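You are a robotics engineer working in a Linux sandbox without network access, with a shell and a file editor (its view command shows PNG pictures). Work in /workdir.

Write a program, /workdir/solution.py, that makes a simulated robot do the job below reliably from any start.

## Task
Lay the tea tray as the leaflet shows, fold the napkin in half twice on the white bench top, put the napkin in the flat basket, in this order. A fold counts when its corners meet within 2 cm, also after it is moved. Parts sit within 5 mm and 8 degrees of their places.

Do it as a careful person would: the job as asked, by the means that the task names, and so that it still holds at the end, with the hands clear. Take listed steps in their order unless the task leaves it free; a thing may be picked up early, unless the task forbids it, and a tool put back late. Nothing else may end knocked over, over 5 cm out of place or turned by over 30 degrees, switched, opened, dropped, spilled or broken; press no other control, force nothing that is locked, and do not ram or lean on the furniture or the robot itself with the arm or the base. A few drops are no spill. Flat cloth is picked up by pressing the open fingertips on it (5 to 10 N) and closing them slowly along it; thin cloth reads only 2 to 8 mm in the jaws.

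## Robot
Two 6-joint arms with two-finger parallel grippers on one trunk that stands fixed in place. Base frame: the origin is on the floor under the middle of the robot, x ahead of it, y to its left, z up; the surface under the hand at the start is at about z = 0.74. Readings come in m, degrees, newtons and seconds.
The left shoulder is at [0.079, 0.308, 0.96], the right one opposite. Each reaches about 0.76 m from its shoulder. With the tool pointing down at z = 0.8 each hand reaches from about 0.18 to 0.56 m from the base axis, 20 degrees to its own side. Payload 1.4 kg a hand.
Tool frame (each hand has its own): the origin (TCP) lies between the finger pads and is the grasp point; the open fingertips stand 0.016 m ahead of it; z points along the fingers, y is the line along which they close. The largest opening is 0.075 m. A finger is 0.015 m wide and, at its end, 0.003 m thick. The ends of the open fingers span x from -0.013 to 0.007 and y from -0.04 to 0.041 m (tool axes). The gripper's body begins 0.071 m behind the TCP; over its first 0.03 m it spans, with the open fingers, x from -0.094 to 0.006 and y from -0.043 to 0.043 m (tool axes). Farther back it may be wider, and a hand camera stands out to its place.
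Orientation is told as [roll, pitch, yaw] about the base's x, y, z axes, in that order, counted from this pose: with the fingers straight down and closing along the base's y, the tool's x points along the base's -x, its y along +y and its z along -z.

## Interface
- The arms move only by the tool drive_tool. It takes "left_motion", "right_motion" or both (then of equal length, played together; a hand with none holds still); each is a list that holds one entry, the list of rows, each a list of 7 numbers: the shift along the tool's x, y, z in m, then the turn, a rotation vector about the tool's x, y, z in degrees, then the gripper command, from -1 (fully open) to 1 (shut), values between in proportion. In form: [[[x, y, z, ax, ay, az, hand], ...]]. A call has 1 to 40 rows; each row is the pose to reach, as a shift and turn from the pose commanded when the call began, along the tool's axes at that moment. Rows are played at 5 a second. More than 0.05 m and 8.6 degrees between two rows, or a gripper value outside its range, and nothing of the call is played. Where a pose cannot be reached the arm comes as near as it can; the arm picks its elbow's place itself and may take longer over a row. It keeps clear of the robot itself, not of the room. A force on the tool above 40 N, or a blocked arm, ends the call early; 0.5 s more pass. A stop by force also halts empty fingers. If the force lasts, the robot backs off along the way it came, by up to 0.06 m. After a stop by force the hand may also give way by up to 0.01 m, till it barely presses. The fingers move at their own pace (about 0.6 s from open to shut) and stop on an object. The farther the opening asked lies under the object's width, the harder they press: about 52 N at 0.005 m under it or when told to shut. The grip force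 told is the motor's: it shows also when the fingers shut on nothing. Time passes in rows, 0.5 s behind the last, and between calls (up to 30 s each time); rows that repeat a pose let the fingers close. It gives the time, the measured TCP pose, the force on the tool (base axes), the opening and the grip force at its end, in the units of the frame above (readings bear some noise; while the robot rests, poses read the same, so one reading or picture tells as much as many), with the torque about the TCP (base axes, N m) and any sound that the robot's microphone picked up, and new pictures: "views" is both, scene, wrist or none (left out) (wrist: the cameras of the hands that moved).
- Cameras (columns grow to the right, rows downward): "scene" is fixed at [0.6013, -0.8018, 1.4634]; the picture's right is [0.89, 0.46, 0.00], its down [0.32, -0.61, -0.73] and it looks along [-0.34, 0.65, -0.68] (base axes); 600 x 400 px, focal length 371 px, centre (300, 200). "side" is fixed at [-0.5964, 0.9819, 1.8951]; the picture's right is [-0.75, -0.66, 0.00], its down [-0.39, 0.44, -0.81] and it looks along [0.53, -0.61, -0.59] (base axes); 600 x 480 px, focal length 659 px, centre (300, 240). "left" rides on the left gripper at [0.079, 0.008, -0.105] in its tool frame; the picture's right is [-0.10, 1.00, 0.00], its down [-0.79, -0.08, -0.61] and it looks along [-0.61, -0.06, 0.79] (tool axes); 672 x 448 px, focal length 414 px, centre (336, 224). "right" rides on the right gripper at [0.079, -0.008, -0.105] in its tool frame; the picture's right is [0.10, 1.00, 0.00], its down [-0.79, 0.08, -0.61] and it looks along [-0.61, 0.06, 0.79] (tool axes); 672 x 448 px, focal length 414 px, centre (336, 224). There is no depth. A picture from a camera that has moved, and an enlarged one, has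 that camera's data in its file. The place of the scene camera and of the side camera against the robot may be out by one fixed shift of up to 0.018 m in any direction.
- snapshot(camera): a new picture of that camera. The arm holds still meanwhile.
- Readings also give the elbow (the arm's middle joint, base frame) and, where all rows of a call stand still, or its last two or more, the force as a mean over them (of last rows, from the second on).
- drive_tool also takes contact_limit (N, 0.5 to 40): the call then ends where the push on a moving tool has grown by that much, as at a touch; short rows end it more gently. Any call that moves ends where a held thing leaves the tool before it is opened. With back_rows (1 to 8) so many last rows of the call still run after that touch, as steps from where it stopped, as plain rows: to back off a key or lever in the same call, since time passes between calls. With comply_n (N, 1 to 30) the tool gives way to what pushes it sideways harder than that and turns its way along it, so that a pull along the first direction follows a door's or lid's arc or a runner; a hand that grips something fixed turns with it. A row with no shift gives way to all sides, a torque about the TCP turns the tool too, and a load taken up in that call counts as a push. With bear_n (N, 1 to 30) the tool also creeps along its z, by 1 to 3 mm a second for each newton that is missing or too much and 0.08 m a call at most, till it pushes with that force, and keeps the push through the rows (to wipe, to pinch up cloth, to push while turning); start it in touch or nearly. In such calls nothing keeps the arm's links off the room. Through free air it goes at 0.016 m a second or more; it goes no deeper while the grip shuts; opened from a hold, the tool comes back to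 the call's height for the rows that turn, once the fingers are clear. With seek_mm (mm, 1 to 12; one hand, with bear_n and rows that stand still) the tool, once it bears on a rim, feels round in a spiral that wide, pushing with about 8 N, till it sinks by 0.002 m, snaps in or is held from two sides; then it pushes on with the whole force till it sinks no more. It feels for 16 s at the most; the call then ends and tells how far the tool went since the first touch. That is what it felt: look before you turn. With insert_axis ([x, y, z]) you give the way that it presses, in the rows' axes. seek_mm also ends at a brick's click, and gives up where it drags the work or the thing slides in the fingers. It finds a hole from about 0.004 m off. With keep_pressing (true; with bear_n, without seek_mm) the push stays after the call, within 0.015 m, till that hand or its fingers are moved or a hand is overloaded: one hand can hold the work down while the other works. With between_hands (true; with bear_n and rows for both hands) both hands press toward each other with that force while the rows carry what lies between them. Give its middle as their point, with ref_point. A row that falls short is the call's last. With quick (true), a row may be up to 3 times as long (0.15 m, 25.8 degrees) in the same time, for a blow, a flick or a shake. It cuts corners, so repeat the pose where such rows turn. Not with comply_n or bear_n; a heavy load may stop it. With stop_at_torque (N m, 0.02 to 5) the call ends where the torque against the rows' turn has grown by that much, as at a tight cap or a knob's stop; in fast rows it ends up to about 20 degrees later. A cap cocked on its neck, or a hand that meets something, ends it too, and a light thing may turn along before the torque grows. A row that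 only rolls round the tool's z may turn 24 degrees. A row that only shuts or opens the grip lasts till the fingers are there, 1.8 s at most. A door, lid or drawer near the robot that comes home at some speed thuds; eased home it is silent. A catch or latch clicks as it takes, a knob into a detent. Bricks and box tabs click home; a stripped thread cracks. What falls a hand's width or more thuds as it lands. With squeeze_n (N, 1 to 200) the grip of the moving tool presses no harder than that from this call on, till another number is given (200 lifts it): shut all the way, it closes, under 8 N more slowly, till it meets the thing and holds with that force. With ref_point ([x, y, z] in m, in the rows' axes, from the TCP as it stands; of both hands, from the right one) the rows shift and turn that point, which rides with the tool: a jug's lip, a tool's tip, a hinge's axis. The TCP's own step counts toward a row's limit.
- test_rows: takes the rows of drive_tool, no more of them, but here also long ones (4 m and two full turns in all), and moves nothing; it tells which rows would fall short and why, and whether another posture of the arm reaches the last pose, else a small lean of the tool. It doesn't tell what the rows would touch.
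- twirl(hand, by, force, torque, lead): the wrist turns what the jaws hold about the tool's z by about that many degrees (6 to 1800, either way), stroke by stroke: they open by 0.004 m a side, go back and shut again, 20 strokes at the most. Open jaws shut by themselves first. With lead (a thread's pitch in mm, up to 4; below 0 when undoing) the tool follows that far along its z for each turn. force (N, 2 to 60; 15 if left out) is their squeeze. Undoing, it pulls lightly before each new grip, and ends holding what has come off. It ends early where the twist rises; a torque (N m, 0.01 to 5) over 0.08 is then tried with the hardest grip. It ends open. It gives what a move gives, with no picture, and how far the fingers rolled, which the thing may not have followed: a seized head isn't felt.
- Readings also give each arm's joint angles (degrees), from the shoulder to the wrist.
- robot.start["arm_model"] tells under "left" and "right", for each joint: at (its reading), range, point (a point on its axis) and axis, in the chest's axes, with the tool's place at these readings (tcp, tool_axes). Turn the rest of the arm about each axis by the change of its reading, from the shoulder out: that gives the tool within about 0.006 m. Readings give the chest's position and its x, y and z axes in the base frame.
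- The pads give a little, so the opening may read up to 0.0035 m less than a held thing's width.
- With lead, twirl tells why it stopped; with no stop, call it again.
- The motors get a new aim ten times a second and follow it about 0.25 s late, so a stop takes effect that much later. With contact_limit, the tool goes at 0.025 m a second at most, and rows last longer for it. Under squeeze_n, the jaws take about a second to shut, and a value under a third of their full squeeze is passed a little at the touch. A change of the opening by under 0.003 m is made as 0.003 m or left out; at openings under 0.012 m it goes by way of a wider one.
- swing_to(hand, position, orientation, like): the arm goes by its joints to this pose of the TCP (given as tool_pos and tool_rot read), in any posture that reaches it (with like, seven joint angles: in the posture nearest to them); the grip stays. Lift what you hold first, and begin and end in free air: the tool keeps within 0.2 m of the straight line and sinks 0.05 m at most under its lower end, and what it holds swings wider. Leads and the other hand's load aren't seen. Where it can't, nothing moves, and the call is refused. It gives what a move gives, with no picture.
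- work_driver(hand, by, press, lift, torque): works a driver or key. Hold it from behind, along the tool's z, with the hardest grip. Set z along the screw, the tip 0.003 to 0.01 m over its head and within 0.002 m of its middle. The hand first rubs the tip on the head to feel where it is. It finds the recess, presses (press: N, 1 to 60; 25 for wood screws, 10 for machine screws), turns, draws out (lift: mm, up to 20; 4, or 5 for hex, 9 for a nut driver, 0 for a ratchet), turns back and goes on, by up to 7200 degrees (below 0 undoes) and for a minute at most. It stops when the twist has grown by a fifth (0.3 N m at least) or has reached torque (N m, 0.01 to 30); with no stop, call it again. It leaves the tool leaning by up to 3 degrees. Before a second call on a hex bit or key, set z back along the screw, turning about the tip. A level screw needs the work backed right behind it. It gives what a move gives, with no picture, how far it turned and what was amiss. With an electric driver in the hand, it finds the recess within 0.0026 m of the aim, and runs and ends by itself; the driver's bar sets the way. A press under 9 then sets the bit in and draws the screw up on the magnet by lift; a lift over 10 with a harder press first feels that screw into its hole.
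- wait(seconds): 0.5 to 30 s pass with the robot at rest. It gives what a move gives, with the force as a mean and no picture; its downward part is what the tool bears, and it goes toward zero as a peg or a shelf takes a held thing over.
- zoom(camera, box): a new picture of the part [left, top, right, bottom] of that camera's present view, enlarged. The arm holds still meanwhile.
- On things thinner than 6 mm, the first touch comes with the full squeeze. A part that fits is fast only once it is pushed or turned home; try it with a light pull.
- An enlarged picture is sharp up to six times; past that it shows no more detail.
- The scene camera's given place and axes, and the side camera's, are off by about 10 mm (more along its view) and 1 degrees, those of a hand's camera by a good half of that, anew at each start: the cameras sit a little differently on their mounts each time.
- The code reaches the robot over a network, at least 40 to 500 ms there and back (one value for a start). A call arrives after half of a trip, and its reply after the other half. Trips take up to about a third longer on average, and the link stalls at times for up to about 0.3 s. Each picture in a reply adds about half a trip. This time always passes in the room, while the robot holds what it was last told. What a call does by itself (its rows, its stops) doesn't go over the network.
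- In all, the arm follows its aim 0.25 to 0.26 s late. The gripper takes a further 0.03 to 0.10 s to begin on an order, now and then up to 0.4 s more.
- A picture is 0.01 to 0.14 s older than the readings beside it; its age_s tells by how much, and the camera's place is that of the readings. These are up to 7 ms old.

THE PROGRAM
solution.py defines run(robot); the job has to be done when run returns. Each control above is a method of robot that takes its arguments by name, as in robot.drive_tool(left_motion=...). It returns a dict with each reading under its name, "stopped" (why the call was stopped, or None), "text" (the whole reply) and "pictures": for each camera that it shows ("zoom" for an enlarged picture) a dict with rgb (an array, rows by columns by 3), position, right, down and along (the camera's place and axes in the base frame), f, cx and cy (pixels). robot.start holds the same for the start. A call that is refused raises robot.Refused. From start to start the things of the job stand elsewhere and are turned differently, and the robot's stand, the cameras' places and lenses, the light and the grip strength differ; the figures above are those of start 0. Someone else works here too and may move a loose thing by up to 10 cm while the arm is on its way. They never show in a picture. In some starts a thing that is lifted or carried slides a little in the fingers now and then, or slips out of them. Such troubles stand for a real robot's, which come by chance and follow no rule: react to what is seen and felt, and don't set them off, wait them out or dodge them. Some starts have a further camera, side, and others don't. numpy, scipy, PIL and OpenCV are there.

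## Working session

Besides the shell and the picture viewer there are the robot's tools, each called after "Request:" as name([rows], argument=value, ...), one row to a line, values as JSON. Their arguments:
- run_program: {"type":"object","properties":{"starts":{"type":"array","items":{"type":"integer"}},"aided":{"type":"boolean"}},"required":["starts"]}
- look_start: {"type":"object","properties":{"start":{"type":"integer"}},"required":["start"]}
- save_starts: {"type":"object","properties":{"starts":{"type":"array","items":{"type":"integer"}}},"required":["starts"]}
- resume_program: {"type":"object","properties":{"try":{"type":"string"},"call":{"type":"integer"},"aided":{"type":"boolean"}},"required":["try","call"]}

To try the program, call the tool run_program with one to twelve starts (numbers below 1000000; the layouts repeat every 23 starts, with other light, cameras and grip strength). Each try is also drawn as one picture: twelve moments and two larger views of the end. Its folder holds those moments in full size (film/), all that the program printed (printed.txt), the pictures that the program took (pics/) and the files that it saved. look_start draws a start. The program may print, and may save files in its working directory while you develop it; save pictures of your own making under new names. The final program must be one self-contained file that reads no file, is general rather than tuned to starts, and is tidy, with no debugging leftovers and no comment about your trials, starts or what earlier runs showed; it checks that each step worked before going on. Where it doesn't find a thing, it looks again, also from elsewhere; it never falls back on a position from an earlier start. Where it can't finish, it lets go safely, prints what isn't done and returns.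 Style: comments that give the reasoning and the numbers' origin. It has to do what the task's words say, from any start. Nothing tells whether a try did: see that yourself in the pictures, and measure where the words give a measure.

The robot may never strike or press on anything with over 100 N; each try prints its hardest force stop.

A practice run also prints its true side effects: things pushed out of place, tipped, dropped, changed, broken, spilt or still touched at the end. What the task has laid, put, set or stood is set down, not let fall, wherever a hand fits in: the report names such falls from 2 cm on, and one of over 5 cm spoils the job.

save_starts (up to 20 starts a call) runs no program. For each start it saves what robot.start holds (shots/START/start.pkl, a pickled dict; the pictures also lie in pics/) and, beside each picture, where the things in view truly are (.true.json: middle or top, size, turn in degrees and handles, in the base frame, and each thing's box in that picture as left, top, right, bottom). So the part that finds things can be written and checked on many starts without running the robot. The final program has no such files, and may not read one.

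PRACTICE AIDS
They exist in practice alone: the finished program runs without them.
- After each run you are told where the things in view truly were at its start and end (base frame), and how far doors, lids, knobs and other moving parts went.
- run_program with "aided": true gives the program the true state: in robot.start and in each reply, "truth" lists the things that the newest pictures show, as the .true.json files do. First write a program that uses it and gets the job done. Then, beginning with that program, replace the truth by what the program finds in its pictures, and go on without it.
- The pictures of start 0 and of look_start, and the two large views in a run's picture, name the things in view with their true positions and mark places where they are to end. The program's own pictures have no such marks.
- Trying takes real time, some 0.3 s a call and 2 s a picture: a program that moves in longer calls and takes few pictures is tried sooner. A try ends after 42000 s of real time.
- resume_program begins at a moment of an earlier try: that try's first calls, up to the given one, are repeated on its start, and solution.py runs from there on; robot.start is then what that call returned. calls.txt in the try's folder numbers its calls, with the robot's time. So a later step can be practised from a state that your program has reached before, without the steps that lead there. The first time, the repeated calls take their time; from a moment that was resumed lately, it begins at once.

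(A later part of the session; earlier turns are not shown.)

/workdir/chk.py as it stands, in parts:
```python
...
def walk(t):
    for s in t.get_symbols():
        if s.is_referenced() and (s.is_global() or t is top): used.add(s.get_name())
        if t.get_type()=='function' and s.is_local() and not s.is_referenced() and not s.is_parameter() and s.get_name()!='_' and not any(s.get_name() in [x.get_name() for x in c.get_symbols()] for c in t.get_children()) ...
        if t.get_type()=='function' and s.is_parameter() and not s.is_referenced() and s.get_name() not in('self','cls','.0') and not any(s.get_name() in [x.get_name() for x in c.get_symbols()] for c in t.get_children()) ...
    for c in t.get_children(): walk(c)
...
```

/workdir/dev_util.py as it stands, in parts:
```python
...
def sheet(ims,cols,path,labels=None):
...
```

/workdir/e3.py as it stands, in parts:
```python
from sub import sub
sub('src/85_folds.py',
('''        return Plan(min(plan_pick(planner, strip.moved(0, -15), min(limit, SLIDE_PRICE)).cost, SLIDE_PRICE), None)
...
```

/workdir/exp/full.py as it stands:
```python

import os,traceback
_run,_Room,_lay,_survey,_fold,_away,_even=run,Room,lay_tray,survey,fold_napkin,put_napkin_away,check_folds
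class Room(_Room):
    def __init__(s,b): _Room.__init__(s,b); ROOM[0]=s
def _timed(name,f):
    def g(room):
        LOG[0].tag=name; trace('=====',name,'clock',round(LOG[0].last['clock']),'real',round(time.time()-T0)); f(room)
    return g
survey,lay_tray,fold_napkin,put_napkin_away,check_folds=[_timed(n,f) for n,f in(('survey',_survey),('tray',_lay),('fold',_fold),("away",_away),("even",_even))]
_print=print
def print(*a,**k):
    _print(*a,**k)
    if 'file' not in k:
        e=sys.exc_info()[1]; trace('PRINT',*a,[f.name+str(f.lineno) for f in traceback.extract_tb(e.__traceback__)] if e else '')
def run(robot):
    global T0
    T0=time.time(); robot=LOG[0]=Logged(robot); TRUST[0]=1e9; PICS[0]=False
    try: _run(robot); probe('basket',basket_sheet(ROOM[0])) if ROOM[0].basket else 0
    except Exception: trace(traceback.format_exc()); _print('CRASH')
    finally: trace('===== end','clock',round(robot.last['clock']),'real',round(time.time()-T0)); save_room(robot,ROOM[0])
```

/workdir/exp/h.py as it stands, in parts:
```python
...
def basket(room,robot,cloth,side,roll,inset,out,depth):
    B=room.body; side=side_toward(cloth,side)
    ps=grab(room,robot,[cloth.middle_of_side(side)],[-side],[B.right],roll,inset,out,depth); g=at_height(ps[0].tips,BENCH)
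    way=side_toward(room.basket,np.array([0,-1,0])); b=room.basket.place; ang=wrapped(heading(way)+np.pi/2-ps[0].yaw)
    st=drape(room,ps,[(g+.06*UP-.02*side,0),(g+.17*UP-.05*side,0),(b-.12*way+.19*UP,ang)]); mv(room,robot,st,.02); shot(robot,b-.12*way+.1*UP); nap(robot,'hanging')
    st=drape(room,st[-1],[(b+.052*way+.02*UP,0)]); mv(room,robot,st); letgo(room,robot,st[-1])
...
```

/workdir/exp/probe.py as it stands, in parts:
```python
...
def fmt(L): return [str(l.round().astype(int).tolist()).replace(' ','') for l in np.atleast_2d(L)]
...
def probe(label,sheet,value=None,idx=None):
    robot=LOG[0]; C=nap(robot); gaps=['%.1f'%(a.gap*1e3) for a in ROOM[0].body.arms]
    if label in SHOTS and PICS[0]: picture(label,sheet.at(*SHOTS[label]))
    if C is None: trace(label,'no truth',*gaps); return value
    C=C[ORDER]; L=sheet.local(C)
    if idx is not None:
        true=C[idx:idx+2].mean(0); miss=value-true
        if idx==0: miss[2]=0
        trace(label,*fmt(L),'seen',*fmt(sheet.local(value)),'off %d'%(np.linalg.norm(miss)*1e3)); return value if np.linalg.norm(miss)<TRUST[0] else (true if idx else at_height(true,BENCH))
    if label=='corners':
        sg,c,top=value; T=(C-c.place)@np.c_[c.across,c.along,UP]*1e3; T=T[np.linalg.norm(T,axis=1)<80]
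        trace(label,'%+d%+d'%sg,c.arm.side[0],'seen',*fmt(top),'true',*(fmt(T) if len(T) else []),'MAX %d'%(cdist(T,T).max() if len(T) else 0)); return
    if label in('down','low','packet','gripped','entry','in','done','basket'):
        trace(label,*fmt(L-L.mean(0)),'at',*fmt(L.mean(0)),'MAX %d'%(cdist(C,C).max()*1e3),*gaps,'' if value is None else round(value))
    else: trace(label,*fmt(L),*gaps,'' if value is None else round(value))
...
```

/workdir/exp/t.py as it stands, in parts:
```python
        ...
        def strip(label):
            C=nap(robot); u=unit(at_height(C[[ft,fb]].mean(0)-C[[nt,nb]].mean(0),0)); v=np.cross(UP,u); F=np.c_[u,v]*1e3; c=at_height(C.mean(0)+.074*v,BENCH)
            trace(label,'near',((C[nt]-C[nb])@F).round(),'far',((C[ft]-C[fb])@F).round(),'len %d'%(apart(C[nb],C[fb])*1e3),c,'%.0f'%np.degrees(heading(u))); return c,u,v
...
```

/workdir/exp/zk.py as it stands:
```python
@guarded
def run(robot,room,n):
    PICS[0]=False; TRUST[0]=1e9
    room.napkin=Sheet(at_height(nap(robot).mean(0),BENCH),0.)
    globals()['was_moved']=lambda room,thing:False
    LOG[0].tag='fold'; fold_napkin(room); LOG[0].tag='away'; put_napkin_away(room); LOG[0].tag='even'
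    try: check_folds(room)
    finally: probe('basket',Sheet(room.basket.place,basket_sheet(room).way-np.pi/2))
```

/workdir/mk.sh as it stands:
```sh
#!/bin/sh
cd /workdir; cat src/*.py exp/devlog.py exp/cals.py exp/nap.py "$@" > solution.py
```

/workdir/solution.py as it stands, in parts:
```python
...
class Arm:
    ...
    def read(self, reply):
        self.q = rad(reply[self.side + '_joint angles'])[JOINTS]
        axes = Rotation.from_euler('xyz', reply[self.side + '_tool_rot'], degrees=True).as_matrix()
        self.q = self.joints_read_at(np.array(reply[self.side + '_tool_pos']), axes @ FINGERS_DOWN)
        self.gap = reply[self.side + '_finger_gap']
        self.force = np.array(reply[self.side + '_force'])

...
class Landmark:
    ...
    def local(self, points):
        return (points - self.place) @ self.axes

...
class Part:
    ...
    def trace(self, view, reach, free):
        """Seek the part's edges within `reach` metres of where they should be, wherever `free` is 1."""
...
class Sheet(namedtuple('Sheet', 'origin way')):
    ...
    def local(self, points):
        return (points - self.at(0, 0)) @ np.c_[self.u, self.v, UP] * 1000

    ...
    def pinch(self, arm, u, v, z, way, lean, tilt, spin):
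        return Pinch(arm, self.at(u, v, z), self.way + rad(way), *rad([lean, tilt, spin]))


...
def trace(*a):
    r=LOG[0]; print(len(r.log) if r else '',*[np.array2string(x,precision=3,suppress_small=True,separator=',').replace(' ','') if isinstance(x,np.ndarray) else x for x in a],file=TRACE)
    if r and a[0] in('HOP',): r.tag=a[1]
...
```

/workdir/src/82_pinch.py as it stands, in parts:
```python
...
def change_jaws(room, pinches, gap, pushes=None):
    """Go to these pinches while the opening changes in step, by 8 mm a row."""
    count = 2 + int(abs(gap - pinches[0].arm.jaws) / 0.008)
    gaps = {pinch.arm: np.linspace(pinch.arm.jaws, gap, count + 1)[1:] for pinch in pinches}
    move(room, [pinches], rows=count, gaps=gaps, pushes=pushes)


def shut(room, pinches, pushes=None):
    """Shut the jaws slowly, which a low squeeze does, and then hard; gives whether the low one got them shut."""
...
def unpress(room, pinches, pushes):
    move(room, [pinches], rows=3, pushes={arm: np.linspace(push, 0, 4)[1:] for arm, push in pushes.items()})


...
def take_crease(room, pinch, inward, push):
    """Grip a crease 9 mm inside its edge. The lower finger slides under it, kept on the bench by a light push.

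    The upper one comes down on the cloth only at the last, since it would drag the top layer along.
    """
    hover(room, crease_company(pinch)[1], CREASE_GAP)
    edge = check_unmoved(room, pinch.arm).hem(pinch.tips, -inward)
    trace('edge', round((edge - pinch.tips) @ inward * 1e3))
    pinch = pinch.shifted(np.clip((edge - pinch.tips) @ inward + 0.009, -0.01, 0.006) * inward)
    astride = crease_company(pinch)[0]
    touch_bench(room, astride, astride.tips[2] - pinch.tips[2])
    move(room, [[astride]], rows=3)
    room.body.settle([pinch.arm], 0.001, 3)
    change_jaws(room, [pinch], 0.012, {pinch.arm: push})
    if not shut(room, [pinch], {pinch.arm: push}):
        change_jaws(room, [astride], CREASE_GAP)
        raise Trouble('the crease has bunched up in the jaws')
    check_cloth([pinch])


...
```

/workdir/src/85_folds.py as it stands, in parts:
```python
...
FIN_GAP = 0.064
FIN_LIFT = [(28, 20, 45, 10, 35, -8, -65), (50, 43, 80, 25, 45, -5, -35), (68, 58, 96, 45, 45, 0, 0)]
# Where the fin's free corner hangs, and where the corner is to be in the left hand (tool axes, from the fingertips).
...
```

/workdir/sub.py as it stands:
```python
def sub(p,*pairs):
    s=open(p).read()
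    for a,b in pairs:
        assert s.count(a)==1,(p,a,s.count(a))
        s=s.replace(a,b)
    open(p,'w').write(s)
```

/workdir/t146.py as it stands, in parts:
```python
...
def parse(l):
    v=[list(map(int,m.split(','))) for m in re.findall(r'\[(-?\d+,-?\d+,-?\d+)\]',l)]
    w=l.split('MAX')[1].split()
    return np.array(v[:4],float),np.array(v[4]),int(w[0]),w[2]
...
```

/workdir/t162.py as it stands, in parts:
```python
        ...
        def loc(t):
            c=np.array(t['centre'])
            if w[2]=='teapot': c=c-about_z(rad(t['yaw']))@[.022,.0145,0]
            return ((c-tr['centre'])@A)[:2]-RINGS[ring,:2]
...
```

```bash
cd /workdir; cat > /tmp/e2.py <<'E'
from sub import sub
sub('src/82_pinch.py',
("""    change_jaws(room, [pinch], 0.012, {pinch.arm: push})
    if not shut(room, [pinch], {pinch.arm: push}):
        change_jaws""","""    change_jaws(room, [pinch], 0.012, {pinch.arm: push})
    easily = shut(room, [pinch], {pinch.arm: push})
    unpress(room, [pinch], {pinch.arm: push})
    if not easily:
        change_jaws"""))
sub('src/85_folds.py',("(68, 58, 96, 45, 45, 0, 0)","(68, 58, 98, 45, 45, 0, 0)"))
sub('exp/probe.py',("    if C is None: trace(label,'no truth',*gaps); return value\n",
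"""    if C is None:
        trace(label,*gaps,*([] if value is None else ['%+d%+d'%value[0],value[1].arm.side[0],*fmt(value[2])] if label=='corners' else fmt(sheet.local(value)) if idx is not None else [round(value)])); return value
"""))
E
python3 /tmp/e2.py; cat > final.py <<'E'
# builds the final file from src, without the development calls
import ast,glob,sys,re
head=open('head.txt').read()
text='\n\n\n'.join(open(f).read().strip('\n') for f in sorted(glob.glob('src/*.py')))+'\n'
drop=set()
for n in ast.walk(ast.parse(text)):
    if isinstance(n,(ast.Expr,ast.Assign)) and isinstance(n.value,ast.Call) and isinstance(n.value.func,ast.Name) and n.value.func.id in('trace','probe'):
        drop|=set(range(n.lineno,n.end_lineno+1))
text=head+''.join(l for i,l in enumerate(text.splitlines(True),1) if i not in drop)
text=re.sub(r'\n{4,}','\n\n\n',text)
ast.parse(text); open(sys.argv[1],'w').write(text)
print(len(text.splitlines()),'lines; longest',max(map(len,text.splitlines())))
E
cat > head.txt <<'E'
"""Lay the tea tray as its leaflet shows, fold the napkin in half twice, and put it in the flat basket.

The arms are soft and their readings are off by centimetres, so each is first calibrated with its own camera,
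on the tray or the basket. After that everything is found in the hand cameras' pictures and in the jaws' opening.
Each step is checked by a fresh look and is tried again if it did not work.

Lengths are in metres and angles in radians, unless a table says otherwise.
"""
E
python3 final.py /tmp/final.py; python3 chk.py /tmp/final.py | tail -3; grep -n "trace\|probe" /tmp/final.py
cat > judge.py <<'E'
# judge.py < pasted 'start N' + 'at the end' lines
import sys,re,numpy as np
RINGS=np.array([[-.045,.035],[.075,.05],[-.075,-.058],[0,-.058],[.075,-.058]])
R=lambda d:(lambda a:np.array([[np.cos(a),-np.sin(a)],[np.sin(a),np.cos(a)]]))(np.radians(d))
for l in sys.stdin:
    w=l.split()
    if not w: continue
    n,v=w[0],np.array(w[1:],float); tray=v[:3]; loc=lambda p:(np.array(p)-tray[:2])@R(tray[2]); o=[]
    pot,tin,cups,st=v[3:6],v[6:9],v[9:15].reshape(3,2),v[15:17]
    wr=lambda a:(a+180)%360-180
    o+=['pot',((loc(st)-RINGS[0])*1e3).round(1),wr(pot[2]-tray[2]),'tin',((loc(tin[:2])-RINGS[1])*1e3).round(1),wr(tin[2]-tray[2])]
    o+=['cups',*[round(min(np.linalg.norm(loc(c)-r) for r in RINGS[2:])*1e3,1) for c in cups]]
    C=v[17:].reshape(4,-1); o+=['corners',round(np.linalg.norm(C[:,None]-C,axis=2).max()*1e3,1)]
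    print(n,*o)
E
./mk.sh exp/probe.py exp/zk.py;  T=300 ./dr.sh 230 247 | grep -v CLASH | tail; ./mk.sh exp/probe.py exp/full.py; python3 chk.py solution.py | tail -3
```

```text
2978 lines; longest 143
undefined []
unused ['run']
unused methods []
922:    def trace(self, view, reach, free):
961:            points, found, normals, seen, sharp, scale = part.trace(view, share * reach, free)
peerr 17 peerr 17 peerr 25 peerr 25 peerr 17 peerr 9 peerr 9 peerr 17 peerr 17 peerr 9  rows 1378 apart 0.007 35s
247 SHEET [ 0.3  -0.05  0.74] 16 20.7 | peerr 25 peerr 25 peerr 25 peerr 25 peerr 25 SHEET [ 0.32 -0.13  0.74] 32 19.7 | peerr 17 peerr 17 peerr 17 peerr 17 peerr 17 peerr 17 peerr 17 peerr 17 peerr 17 peerr 17  rows 1381 apart 0.012 37s
undefined ['T0']
unused ['PROBE', '_timed', 'devs', 'guarded', 'io']
unused methods ['extra']
```

```bash
cd /workdir && ls -la solution.py && wc -l solution.py && python3 chk.py solution.py | tail -3 && cat exp/full.py && cat exp/probe.py | head -60 && ls runs | tail -5
```

```text
-rw-r--r-- 1 agent agent 176416 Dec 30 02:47 solution.py
3133 solution.py
undefined ['T0']
unused ['PROBE', '_timed', 'devs', 'guarded', 'io']
unused methods ['extra']

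import os,traceback
_run,_Room,_lay,_survey,_fold,_away,_even=run,Room,lay_tray,survey,fold_napkin,put_napkin_away,check_folds
class Room(_Room):
    def __init__(s,b): _Room.__init__(s,b); ROOM[0]=s
def _timed(name,f):
    def g(room):
        LOG[0].tag=name; trace('=====',name,'clock',round(LOG[0].last['clock']),'real',round(time.time()-T0)); f(room)
    return g
survey,lay_tray,fold_napkin,put_napkin_away,check_folds=[_timed(n,f) for n,f in(('survey',_survey),('tray',_lay),('fold',_fold),("away",_away),("even",_even))]
_print=print
def print(*a,**k):
    _print(*a,**k)
    if 'file' not in k:
        e=sys.exc_info()[1]; trace('PRINT',*a,[f.name+str(f.lineno) for f in traceback.extract_tb(e.__traceback__)] if e else '')
def run(robot):
    global T0
    T0=time.time(); robot=LOG[0]=Logged(robot); TRUST[0]=1e9; PICS[0]=False
    try: _run(robot); probe('basket',basket_sheet(ROOM[0])) if ROOM[0].basket else 0
    except Exception: trace(traceback.format_exc()); _print('CRASH')
    finally: trace('===== end','clock',round(robot.last['clock']),'real',round(time.time()-T0)); save_room(robot,ROOM[0])
ROOM=[None]; ORDER=[2,1,0,3]
SHOTS={'fin':(40,90,40),'apex':(90,70,60),'low':(75,70,20),'gripped':(100,70,10),'entry':(0,200,10),'in':(0,0,20)}
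def fmt(L): return [str(l.round().astype(int).tolist()).replace(' ','') for l in np.atleast_2d(L)]
def picture(tag,at,arm=None):
    robot=LOG[0]; robot.tag=tag
    if arm: robot.snapshot(camera=arm.side)
    else: shot(robot,at,55)
    robot.tag=''
def probe(label,sheet,value=None,idx=None):
    robot=LOG[0]; C=nap(robot); gaps=['%.1f'%(a.gap*1e3) for a in ROOM[0].body.arms]
    if label in SHOTS and PICS[0]: picture(label,sheet.at(*SHOTS[label]))
    if C is None:
        trace(label,*gaps,*([] if value is None else ['%+d%+d'%value[0],value[1].arm.side[0],*fmt(value[2])] if label=='corners' else fmt(sheet.local(value)) if idx is not None else [round(value)])); return value
    C=C[ORDER]; L=sheet.local(C)
    if idx is not None:
        true=C[idx:idx+2].mean(0); miss=value-true
        if idx==0: miss[2]=0
        trace(label,*fmt(L),'seen',*fmt(sheet.local(value)),'off %d'%(np.linalg.norm(miss)*1e3)); return value if np.linalg.norm(miss)<TRUST[0] else (true if idx else at_height(true,BENCH))
    if label=='corners':
        sg,c,top=value; T=(C-c.place)@np.c_[c.across,c.along,UP]*1e3; T=T[np.linalg.norm(T,axis=1)<80]
        trace(label,'%+d%+d'%sg,c.arm.side[0],'seen',*fmt(top),'true',*(fmt(T) if len(T) else []),'MAX %d'%(cdist(T,T).max() if len(T) else 0)); return
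    if label in('down','low','packet','gripped','entry','in','done','basket'):
        trace(label,*fmt(L-L.mean(0)),'at',*fmt(L.mean(0)),'MAX %d'%(cdist(C,C).max()*1e3),*gaps,'' if value is None else round(value))
    else: trace(label,*fmt(L),*gaps,'' if value is None else round(value))
PICS=[True]; TRUST=[.012]
def guarded(body):
    def run(robot):
        robot,room,n=setup(robot); ROOM[0]=room
        try: body(robot,room,n)
        except Trouble as e:
            import traceback; trace('GAVE UP',e,[f.name+str(f.lineno) for f in traceback.extract_tb(e.__traceback__)])
        except Exception:
            import traceback; trace(traceback.format_exc()); print('CRASH')
        finally: save_room(robot,room)
    return run
def devs(name,plan):
    trace('PLAN',name,round(plan.cost,1))
PROBE=[None]
052_start245
052_start247
052_start248
052_start250
052_start251
```

Request:
run_program(starts=[322,323,324,325,326,327,328,329,330,331,332,333], aided=false)

```text
start 322: the program ran to its end; ended at 968 s after 501 calls; force stops 0; side effects: none; picture: runs/053_start322/film.png
truly, at the start (base frame, m): tea tray middle [0.309, 0.223, 0.748], turned -93.0 degrees; clay teapot middle [0.52, 0.067, 0.773], turned 4.0 degrees; tea tin middle [0.429, 0.404, 0.774], turned 87.0 degrees; small cup middle [0.576, 0.263, 0.768], turned -158.0 degrees; small cup middle [0.442, -0.382, 0.768], turned 43.0 degrees; small cup middle [0.611, -0.466, 0.768], turned 127.0 degrees; tea strainer middle [0.559, -0.351, 0.758], turned 93.0 degrees; teapot lid middle [0.441, -0.494, 0.753], turned -67.0 degrees; napkin middle [0.384, -0.151, 0.74], its own corners [[0.229, 0.008, 0.742], [0.226, -0.295, 0.741], [0.53, -0.303, 0.741], [0.532, -0.001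, 0.741]], 100% lying open; white bench top top [0.528, -0.15, 0.74], turned -90.0 degrees; napkin basket top [0.283, -0.45, 0.744], turned -91.0 degrees; flat basket middle [0.283, -0.45, 0.754], turned -91.0 degrees
truly, at the end (base frame, m): tea tray middle [0.309, 0.223, 0.748], turned -93.0 degrees; clay teapot middle [0.361, 0.243, 0.781], turned -93.0 degrees; tea tin middle [0.354, 0.145, 0.782], turned -97.0 degrees; small cup middle [0.256, 0.302, 0.776], turned 158.0 degrees; small cup middle [0.249, 0.227, 0.776], turned 118.0 degrees; small cup middle [0.244, 0.15, 0.776], turned -153.0 degrees; tea strainer middle [0.349, 0.267, 0.798], turned -169.0 degrees; teapot lid middle [0.35, 0.267, 0.823], turned 38.0 degrees; napkin middle [0.274, -0.446, 0.748], its own corners [[0.341, -0.369, 0.745], [0.345, -0.38, 0.746], [0.345, -0.376, 0.745], [0.339, -0.383, 0.748]], 26% lying open; white bench top top [0.528, -0.15, 0.74], turned -90.0 degrees; napkin basket top [0.283, -0.45, 0.744], turned -91.0 degrees; flat basket middle [0.283, -0.45, 0.754], turned -91.0 degrees
All done.

start 323: the program ran to its end; ended at 1203 s after 593 calls; force stops 0; side effects: none; picture: runs/053_start323/film.png
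truly, at the start (base frame, m): tea tray middle [0.345, 0.298, 0.748], turned -93.0 degrees; clay teapot middle [0.593, 0.207, 0.773], turned 25.0 degrees; tea tin middle [0.512, 0.382, 0.774], turned 99.0 degrees; small cup middle [0.633, 0.383, 0.768], turned 104.0 degrees; small cup middle [0.631, -0.231, 0.768], turned -139.0 degrees; small cup middle [0.553, -0.384, 0.768], turned 89.0 degrees; tea strainer middle [0.588, -0.475, 0.758], turned 165.0 degrees; teapot lid middle [0.518, -0.262, 0.753], turned 106.0 degrees; napkin middle [0.434, -0.051, 0.74], its own corners [[0.279, 0.108, 0.742], [0.276, -0.195, 0.741], [0.58, -0.203, 0.741], [0.582, 0.099, 0.741]], 100% lying open; white bench top top [0.578, -0.05, 0.74], turned -90.0 degrees; napkin basket top [0.339, -0.38, 0.744], turned -94.0 degrees; flat basket middle [0.339, -0.38, 0.754], turned -94.0 degrees
truly, at the end (base frame, m): tea tray middle [0.345, 0.298, 0.748], turned -93.0 degrees; clay teapot middle [0.397, 0.317, 0.781], turned -93.0 degrees; tea tin middle [0.392, 0.221, 0.782], turned -94.0 degrees; small cup middle [0.29, 0.377, 0.776], turned 120.0 degrees; small cup middle [0.287, 0.302, 0.776], turned -124.0 degrees; small cup middle [0.282, 0.228, 0.776], turned 149.0 degrees; tea strainer middle [0.382, 0.34, 0.798], turned -121.0 degrees; teapot lid middle [0.383, 0.339, 0.823], turned 121.0 degrees; napkin middle [0.328, -0.368, 0.747], its own corners [[0.4, -0.304, 0.747], [0.397, -0.305, 0.746], [0.397, -0.304, 0.745], [0.401, -0.313, 0.748]], 27% lying open; white bench top top [0.578, -0.05, 0.74], turned -90.0 degrees; napkin basket top [0.339, -0.38, 0.744], turned -94.0 degrees; flat basket middle [0.339, -0.38, 0.754], turned -94.0 degrees
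All done.

start 324: the program ran to its end; ended at 1112 s after 641 calls; force stops 0; side effects: none; picture: runs/053_start324/film.png
truly, at the start (base frame, m): tea tray middle [0.367, 0.387, 0.748], turned -87.0 degrees; clay teapot middle [0.578, 0.322, 0.773], turned 0.0 degrees; tea tin middle [0.76, 0.353, 0.774], turned -31.0 degrees; small cup middle [0.649, 0.528, 0.768], turned -75.0 degrees; small cup middle [0.676, -0.341, 0.768], turned -127.0 degrees; small cup middle [0.637, -0.237, 0.768], turned 156.0 degrees; tea strainer middle [0.546, -0.172, 0.758], turned -99.0 degrees; teapot lid middle [0.554, -0.351, 0.753], turned -85.0 degrees; napkin middle [0.452, 0.05, 0.74], its own corners [[0.287, 0.199, 0.742], [0.303, -0.103, 0.741], [0.607, -0.093, 0.741], [0.591, 0.209, 0.741]], 100% lying open; white bench top top [0.578, 0.05, 0.74], turned -90.0 degrees; napkin basket top [0.354, -0.275, 0.744], turned -99.0 degrees; flat basket middle [0.354, -0.275, 0.754], turned -99.0 degrees
truly, at the end (base frame, m): tea tray middle [0.367, 0.387, 0.748], turned -87.0 degrees; clay teapot middle [0.416, 0.413, 0.781], turned -86.0 degrees; tea tin middle [0.42, 0.317, 0.782], turned -88.0 degrees; small cup middle [0.306, 0.459, 0.776], turned -103.0 degrees; small cup middle [0.312, 0.31, 0.776], turned -62.0 degrees; small cup middle [0.307, 0.385, 0.776], turned 171.0 degrees; tea strainer middle [0.399, 0.433, 0.798], turned -91.0 degrees; teapot lid middle [0.4, 0.434, 0.823], turned -85.0 degrees; napkin middle [0.355, -0.253, 0.748], its own corners [[0.427, -0.191, 0.746], [0.424, -0.19, 0.745], [0.425, -0.191, 0.744], [0.431, -0.207, 0.767]], 27% lying open; white bench top top [0.578, 0.05, 0.74], turned -90.0 degrees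; napkin basket top [0.354, -0.274, 0.744], turned -99.0 degrees; flat basket middle [0.354, -0.274, 0.754], turned -99.0 degrees
All done.

start 325: the program ran to its end; ended at 1138 s after 596 calls; force stops 0; side effects: none; picture: runs/053_start325/film.png
truly, at the start (base frame, m): tea tray middle [0.308, 0.285, 0.748], turned -87.0 degrees; clay teapot middle [0.518, 0.174, 0.773], turned -8.0 degrees; tea tin middle [0.483, 0.429, 0.774], turned -46.0 degrees; small cup middle [0.51, 0.334, 0.768], turned 88.0 degrees; small cup middle [0.603, -0.551, 0.768], turned 37.0 degrees; small cup middle [0.594, -0.178, 0.768], turned -115.0 degrees; tea strainer middle [0.605, -0.001, 0.758], turned 159.0 degrees; teapot lid middle [0.538, -0.457, 0.753], turned -6.0 degrees; napkin middle [0.384, -0.051, 0.74], its own corners [[0.229, 0.108, 0.742], [0.226, -0.195, 0.741], [0.53, -0.203, 0.741], [0.532, 0.099, 0.741]], 100% lying open; white bench top top [0.528, -0.05, 0.74], turned -90.0 degrees; napkin basket top [0.35, -0.37, 0.744], turned 13.0 degrees; flat basket middle [0.35, -0.37, 0.754], turned 13.0 degrees
truly, at the end (base frame, m): tea tray middle [0.308, 0.285, 0.748], turned -87.0 degrees; clay teapot middle [0.357, 0.312, 0.781], turned -86.0 degrees; tea tin middle [0.362, 0.214, 0.782], turned -88.0 degrees; small cup middle [0.246, 0.358, 0.776], turned 118.0 degrees; small cup middle [0.256, 0.206, 0.776], turned 127.0 degrees; small cup middle [0.249, 0.282, 0.776], turned -116.0 degrees; tea strainer middle [0.343, 0.332, 0.798], turned -171.0 degrees; teapot lid middle [0.344, 0.331, 0.823], turned 9.0 degrees; napkin middle [0.34, -0.362, 0.748], its own corners [[0.411, -0.29, 0.746], [0.406, -0.284, 0.745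], [0.414, -0.287, 0.745], [0.405, -0.296, 0.747]], 27% lying open; white bench top top [0.528, -0.05, 0.74], turned -90.0 degrees; napkin basket top [0.35, -0.37, 0.744], turned 13.0 degrees; flat basket middle [0.35, -0.37, 0.754], turned 13.0 degrees
Trying again: the cup is not where it was.
All done.

start 326: the program ran to its end; ended at 984 s after 553 calls; force stops 0; side effects: none; picture: runs/053_start326/film.png
truly, at the start (base frame, m): tea tray middle [0.308, 0.239, 0.748], turned -96.0 degrees; clay teapot middle [0.558, 0.137, 0.773], turned 1.0 degrees; tea tin middle [0.499, 0.364, 0.774], turned 23.0 degrees; small cup middle [0.711, 0.19, 0.768], turned 68.0 degrees; small cup middle [0.548, -0.423, 0.768], turned 117.0 degrees; small cup middle [0.612, -0.179, 0.768], turned 153.0 degrees; tea strainer middle [0.612, -0.335, 0.758], turned 175.0 degrees; teapot lid middle [0.451, -0.333, 0.753], turned -99.0 degrees; napkin middle [0.329, -0.088, 0.74], its own corners [[0.172, 0.069, 0.742], [0.173, -0.234, 0.741], [0.476, -0.239, 0.741], [0.476, 0.064, 0.741]], 100% lying open; white bench top top [0.528, -0.1, 0.74], turned -90.0 degrees; napkin basket top [0.29, -0.39, 0.744], turned -91.0 degrees; flat basket middle [0.29, -0.39, 0.754], turned -91.0 degrees
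truly, at the end (base frame, m): tea tray middle [0.308, 0.239, 0.748], turned -96.0 degrees; clay teapot middle [0.357, 0.255, 0.781], turned -96.0 degrees; tea tin middle [0.351, 0.159, 0.782], turned -97.0 degrees; small cup middle [0.257, 0.319, 0.776], turned 54.0 degrees; small cup middle [0.243, 0.171, 0.776], turned -168.0 degrees; small cup middle [0.252, 0.245, 0.776], turned -176.0 degrees; tea strainer middle [0.343, 0.279, 0.798], turned -126.0 degrees; teapot lid middle [0.344, 0.279, 0.823], turned -53.0 degrees; napkin middle [0.277, -0.379, 0.748], its own corners [[0.346, -0.309, 0.746], [0.347, -0.315, 0.746], [0.347, -0.314, 0.745], [0.342, -0.318, 0.747]], 26% lying open; white bench top top [0.528, -0.1, 0.74], turned -90.0 degrees; napkin basket top [0.29, -0.39, 0.744], turned -91.0 degrees; flat basket middle [0.29, -0.39, 0.754], turned -91.0 degrees
All done.

start 327: the program ran to its end; ended at 1051 s after 605 calls; force stops 0; side effects: none; picture: runs/053_start327/film.png
truly, at the start (base frame, m): tea tray middle [0.364, 0.256, 0.748], turned -90.0 degrees; clay teapot middle [0.583, 0.172, 0.773], turned -7.0 degrees; tea tin middle [0.538, 0.395, 0.774], turned 117.0 degrees; small cup middle [0.668, 0.318, 0.768], turned 26.0 degrees; small cup middle [0.634, -0.22, 0.768], turned -149.0 degrees; small cup middle [0.557, -0.437, 0.768], turned -141.0 degrees; tea strainer middle [0.518, -0.24, 0.758], turned -92.0 degrees; teapot lid middle [0.67, -0.517, 0.753], turned 146.0 degrees; napkin middle [0.426, -0.054, 0.74], its own corners [[0.26, 0.093, 0.742], [0.279, -0.208, 0.741], [0.582, -0.196, 0.741], [0.564, 0.106, 0.741]], 100% lying open; white bench top top [0.578, -0.05, 0.74], turned -90.0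 degrees; napkin basket top [0.352, -0.35, 0.744], turned -102.0 degrees; flat basket middle [0.352, -0.35, 0.754], turned -102.0 degrees
truly, at the end (base frame, m): tea tray middle [0.364, 0.256, 0.748], turned -90.0 degrees; clay teapot middle [0.413, 0.278, 0.781], turned -90.0 degrees; tea tin middle [0.413, 0.182, 0.782], turned -93.0 degrees; small cup middle [0.306, 0.331, 0.776], turned 41.0 degrees; small cup middle [0.307, 0.256, 0.776], turned -115.0 degrees; small cup middle [0.305, 0.18, 0.776], turned -66.0 degrees; tea strainer middle [0.396, 0.301, 0.798], turned -63.0 degrees; teapot lid middle [0.397, 0.302, 0.823], turned -94.0 degrees; napkin middle [0.34, -0.342, 0.747], its own corners [[0.418, -0.283, 0.746], [0.418, -0.287, 0.746], [0.423, -0.287, 0.745], [0.417, -0.294, 0.747]], 27% lying open; white bench top top [0.578, -0.05, 0.74], turned -90.0 degrees; napkin basket top [0.352, -0.35, 0.744], turned -102.0 degrees; flat basket middle [0.352, -0.35, 0.754], turned -102.0 degrees
All done.

start 328: the program ran to its end; ended at 1230 s after 684 calls; force stops 0; side effects: none; picture: runs/053_start328/film.png
truly, at the start (base frame, m): tea tray middle [0.322, 0.469, 0.748], turned 88.0 degrees; clay teapot middle [0.544, 0.408, 0.773], turned -46.0 degrees; tea tin middle [0.484, 0.541, 0.774], turned 74.0 degrees; small cup middle [0.596, 0.263, 0.768], turned 142.0 degrees; small cup middle [0.618, -0.144, 0.768], turned 171.0 degrees; small cup middle [0.461, -0.381, 0.768], turned -163.0 degrees; tea strainer middle [0.554, -0.413, 0.758], turned 175.0 degrees; teapot lid middle [0.592, 0.013, 0.753], turned 14.0 degrees; napkin middle [0.362, 0.1, 0.74], its own corners [[0.218, 0.269, 0.742], [0.195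, -0.032, 0.741], [0.497, -0.062, 0.741], [0.52, 0.239, 0.741]], 100% lying open; white bench top top [0.528, 0.1, 0.74], turned -90.0 degrees; napkin basket top [0.355, -0.203, 0.744], turned -102.0 degrees; flat basket middle [0.355, -0.203, 0.754], turned -102.0 degrees
truly, at the end (base frame, m): tea tray middle [0.322, 0.469, 0.748], turned 88.0 degrees; clay teapot middle [0.27, 0.448, 0.781], turned 88.0 degrees; tea tin middle [0.273, 0.545, 0.782], turned 86.0 degrees; small cup middle [0.381, 0.541, 0.776], turned 172.0 degrees; small cup middle [0.38, 0.468, 0.776], turned 170.0 degrees; small cup middle [0.376, 0.393, 0.776], turned -118.0 degrees; tea strainer middle [0.281, 0.424, 0.798], turned -112.0 degrees; teapot lid middle [0.28, 0.424, 0.823], turned 60.0 degrees; napkin middle [0.352, -0.193, 0.748], its own corners [[0.422, -0.123, 0.745], [0.42, -0.128, 0.746], [0.422, -0.126, 0.745], [0.419, -0.131, 0.755]], 27% lying open; white bench top top [0.528, 0.1, 0.74], turned -90.0 degrees; napkin basket top [0.355, -0.203, 0.744], turned -102.0 degrees
Trying again: the right hand has not got hold of the napkin.
All done.

start 329: the program ran to its end; ended at 880 s after 501 calls; force stops 0; side effects: none; picture: runs/053_start329/film.png
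truly, at the start (base frame, m): tea tray middle [0.285, 0.219, 0.748], turned -83.0 degrees; clay teapot middle [0.581, 0.09, 0.773], turned 3.0 degrees; tea tin middle [0.554, 0.269, 0.774], turned 26.0 degrees; small cup middle [0.462, 0.212, 0.768], turned 149.0 degrees; small cup middle [0.452, -0.649, 0.768], turned 112.0 degrees; small cup middle [0.61, -0.319, 0.768], turned -65.0 degrees; tea strainer middle [0.559, -0.519, 0.758], turned -27.0 degrees; teapot lid middle [0.538, -0.427, 0.753], turned 160.0 degrees; napkin middle [0.355, -0.15, 0.74], its own corners [[0.205, 0.014, 0.742], [0.192, -0.288, 0.741], [0.495, -0.308, 0.741], [0.509, -0.006, 0.741]], 100% lying open; white bench top top [0.528, -0.15, 0.74], turned -90.0 degrees; napkin basket top [0.291, -0.42, 0.744], turned -90.0 degrees; flat basket middle [0.291, -0.42, 0.754], turned -90.0 degrees
truly, at the end (base frame, m): tea tray middle [0.285, 0.219, 0.748], turned -83.0 degrees; clay teapot middle [0.33, 0.246, 0.781], turned -82.0 degrees; tea tin middle [0.343, 0.15, 0.782], turned -85.0 degrees; small cup middle [0.216, 0.287, 0.776], turned 133.0 degrees; small cup middle [0.238, 0.139, 0.776], turned -124.0 degrees; small cup middle [0.228, 0.213, 0.776], turned 25.0 degrees; tea strainer middle [0.314, 0.265, 0.798], turned 63.0 degrees; teapot lid middle [0.315, 0.265, 0.823], turned 159.0 degrees; napkin middle [0.283, -0.42, 0.748], its own corners [[0.35, -0.347, 0.746], [0.351, -0.353, 0.746], [0.352, -0.351, 0.745], [0.346, -0.355, 0.75]], 27% lying open; white bench top top [0.528, -0.15, 0.74], turned -90.0 degrees; napkin basket top [0.291, -0.42, 0.744], turned -90.0 degrees; flat basket middle [0.291, -0.42, 0.754], turned -90.0 degrees
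All done.

start 330: the program ran to its end; ended at 1038 s after 610 calls; force stops 0; side effects: none; picture: runs/053_start330/film.png
truly, at the start (base frame, m): tea tray middle [0.321, 0.421, 0.748], turned -77.0 degrees; clay teapot middle [0.54, 0.249, 0.773], turned 10.0 degrees; tea tin middle [0.62, 0.45, 0.774], turned -54.0 degrees; small cup middle [0.296, 0.226, 0.768], turned -7.0 degrees; small cup middle [0.508, -0.215, 0.768], turned -23.0 degrees; small cup middle [0.513, -0.429, 0.768], turned -31.0 degrees; tea strainer middle [0.602, -0.327, 0.758], turned 117.0 degrees; teapot lid middle [0.499, -0.301, 0.753], turned -85.0 degrees; napkin middle [0.384, -0.001, 0.74], its own corners [[0.229, 0.158, 0.742], [0.226, -0.145, 0.741], [0.53, -0.153, 0.741], [0.532, 0.149, 0.741]], 100% lying open; white bench top top [0.528, 0.0, 0.74], turned -90.0 degrees; napkin basket top [0.299, -0.322, 0.744], turned -93.0 degrees; flat basket middle [0.299, -0.322, 0.754], turned -93.0 degrees
truly, at the end (base frame, m): tea tray middle [0.321, 0.421, 0.748], turned -77.0 degrees; clay teapot middle [0.364, 0.456, 0.781], turned -78.0 degrees; tea tin middle [0.388, 0.359, 0.782], turned -77.0 degrees; small cup middle [0.248, 0.482, 0.776], turned 21.0 degrees; small cup middle [0.263, 0.407, 0.776], turned -21.0 degrees; small cup middle [0.28, 0.336, 0.776], turned 7.0 degrees; tea strainer middle [0.348, 0.474, 0.798], turned -140.0 degrees; teapot lid middle [0.348, 0.473, 0.823], turned 1.0 degrees; napkin middle [0.28, -0.322, 0.749], its own corners [[0.372, -0.268, 0.745], [0.353, -0.261, 0.746], [0.362, -0.262, 0.745], [0.358, -0.269, 0.747]], 26% lying open; white bench top top [0.528, 0.0, 0.74], turned -90.0 degrees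; napkin basket top [0.299, -0.322, 0.744], turned -93.0 degrees; flat basket middle [0.299, -0.322, 0.754], turned -93.0 degrees
Trying again: the right arm was stopped on its way.
Trying again: the cup is not where it was.
All done.

start 331: the program ran to its end; ended at 1033 s after 582 calls; force stops 0; side effects: none; picture: runs/053_start331/film.png
truly, at the start (base frame, m): tea tray middle [0.347, 0.134, 0.748], turned -180.0 degrees; clay teapot middle [0.567, 0.177, 0.773], turned 82.0 degrees; tea tin middle [0.476, 0.33, 0.774], turned -168.0 degrees; small cup middle [0.585, 0.003, 0.768], turned -136.0 degrees; small cup middle [0.543, -0.553, 0.768], turned 179.0 degrees; small cup middle [0.573, -0.633, 0.768], turned -79.0 degrees; tea strainer middle [0.587, -0.145, 0.758], turned 49.0 degrees; teapot lid middle [0.605, -0.311, 0.753], turned -73.0 degrees; napkin middle [0.384, -0.151, 0.74], its own corners [[0.229, 0.008, 0.742], [0.226, -0.295, 0.741], [0.53, -0.303, 0.741], [0.532, -0.001, 0.741]], 100% lying open; white bench top top [0.528, -0.15, 0.74], turned -90.0 degrees; napkin basket top [0.306, -0.435, 0.744], turned -92.0 degrees; flat basket middle [0.306, -0.435, 0.754], turned -92.0 degrees
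truly, at the end (base frame, m): tea tray middle [0.347, 0.134, 0.748], turned -180.0 degrees; clay teapot middle [0.37, 0.086, 0.781], turned 179.0 degrees; tea tin middle [0.273, 0.082, 0.782], turned -179.0 degrees; small cup middle [0.421, 0.191, 0.776], turned -73.0 degrees; small cup middle [0.346, 0.193, 0.776], turned -120.0 degrees; small cup middle [0.272, 0.192, 0.776], turned 44.0 degrees; tea strainer middle [0.391, 0.099, 0.798], turned 64.0 degrees; teapot lid middle [0.392, 0.099, 0.823], turned -28.0 degrees; napkin middle [0.288, -0.426, 0.749], its own corners [[0.378, -0.373, 0.745], [0.377, -0.383, 0.745], [0.379, -0.389, 0.745], [0.368, -0.379, 0.747]], 26% lying open; white bench top top [0.528, -0.15, 0.74], turned -90.0 degrees; napkin basket top [0.306, -0.435, 0.744], turned -92.0 degrees; flat basket middle [0.306, -0.435, 0.754], turned -92.0 degrees
Trying again: the tin is not where it was.
All done.

start 332: the program ran to its end; ended at 1182 s after 585 calls; force stops 0; side effects: none; picture: runs/053_start332/film.png
truly, at the start (base frame, m): tea tray middle [0.298, 0.346, 0.748], turned -91.0 degrees; clay teapot middle [0.528, 0.232, 0.773], turned -14.0 degrees; tea tin middle [0.709, 0.344, 0.774], turned 104.0 degrees; small cup middle [0.481, 0.455, 0.768], turned 46.0 degrees; small cup middle [0.549, -0.198, 0.768], turned 107.0 degrees; small cup middle [0.663, -0.268, 0.768], turned 169.0 degrees; tea strainer middle [0.456, -0.194, 0.758], turned 5.0 degrees; teapot lid middle [0.569, -0.456, 0.753], turned -9.0 degrees; napkin middle [0.384, -0.001, 0.74], its own corners [[0.229, 0.158, 0.742], [0.226, -0.145, 0.741], [0.53, -0.153, 0.741], [0.532, 0.149, 0.741]], 100% lying open; white bench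 top top [0.528, 0.0, 0.74], turned -90.0 degrees; napkin basket top [0.29, -0.309, 0.744], turned -86.0 degrees; flat basket middle [0.29, -0.309, 0.754], turned -86.0 degrees
truly, at the end (base frame, m): tea tray middle [0.298, 0.346, 0.748], turned -91.0 degrees; clay teapot middle [0.351, 0.367, 0.781], turned -91.0 degrees; tea tin middle [0.348, 0.272, 0.786], turned -94.0 degrees; small cup middle [0.24, 0.421, 0.776], turned 46.0 degrees; small cup middle [0.238, 0.349, 0.776], turned 44.0 degrees; small cup middle [0.236, 0.272, 0.776], turned -159.0 degrees; tea strainer middle [0.339, 0.391, 0.798], turned 99.0 degrees; teapot lid middle [0.338, 0.391, 0.823], turned 111.0 degrees; napkin middle [0.302, -0.289, 0.747], its own corners [[0.357, -0.21, 0.746], [0.36, -0.213, 0.745], [0.363, -0.219, 0.745], [0.361, -0.224, 0.747]], 28% lying open; white bench top top [0.528, 0.0, 0.74], turned -90.0 degrees; napkin basket top [0.289, -0.307, 0.744], turned -86.0 degrees; flat basket middle [0.289, -0.307, 0.754], turned -86.0 degrees
All done.

start 333: the program ran to its end; ended at 1262 s after 609 calls; force stops 0; side effects: none; picture: runs/053_start333/film.png
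truly, at the start (base frame, m): tea tray middle [0.373, 0.486, 0.748], turned 86.0 degrees; clay teapot middle [0.55, 0.246, 0.773], turned -9.0 degrees; tea tin middle [0.592, 0.383, 0.774], turned -148.0 degrees; small cup middle [0.625, 0.484, 0.768], turned -12.0 degrees; small cup middle [0.697, -0.273, 0.768], turned 96.0 degrees; small cup middle [0.554, -0.358, 0.768], turned 58.0 degrees; tea strainer middle [0.546, -0.449, 0.758], turned 82.0 degrees; teapot lid middle [0.456, -0.282, 0.753], turned -28.0 degrees; napkin middle [0.384, -0.001, 0.74], its own corners [[0.229, 0.158, 0.742], [0.226, -0.145, 0.741], [0.53, -0.153, 0.741], [0.532, 0.149, 0.741]], 100% lying open; white bench top top [0.528, 0.0, 0.74], turned -90.0 degrees; napkin basket top [0.283, -0.289, 0.744], turned -91.0 degrees; flat basket middle [0.283, -0.289, 0.754], turned -91.0 degrees
truly, at the end (base frame, m): tea tray middle [0.373, 0.486, 0.748], turned 86.0 degrees; clay teapot middle [0.326, 0.467, 0.781], turned 85.0 degrees; tea tin middle [0.33, 0.563, 0.782], turned 88.0 degrees; small cup middle [0.437, 0.557, 0.776], turned -46.0 degrees; small cup middle [0.43, 0.483, 0.776], turned 142.0 degrees; small cup middle [0.426, 0.409, 0.776], turned 58.0 degrees; tea strainer middle [0.341, 0.444, 0.798], turned 114.0 degrees; teapot lid middle [0.341, 0.444, 0.823], turned 31.0 degrees; napkin middle [0.272, -0.28, 0.748], its own corners [[0.333, -0.207, 0.746], [0.339, -0.216, 0.746], [0.339, -0.209, 0.745], [0.336, -0.219, 0.747]], 27% lying open; white bench top top [0.528, 0.0, 0.74], turned -90.0 degrees; napkin basket top [0.282, -0.289, 0.744], turned -91.0 degrees; flat basket middle [0.282, -0.289, 0.754], turned -91.0 degrees
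All done.
```

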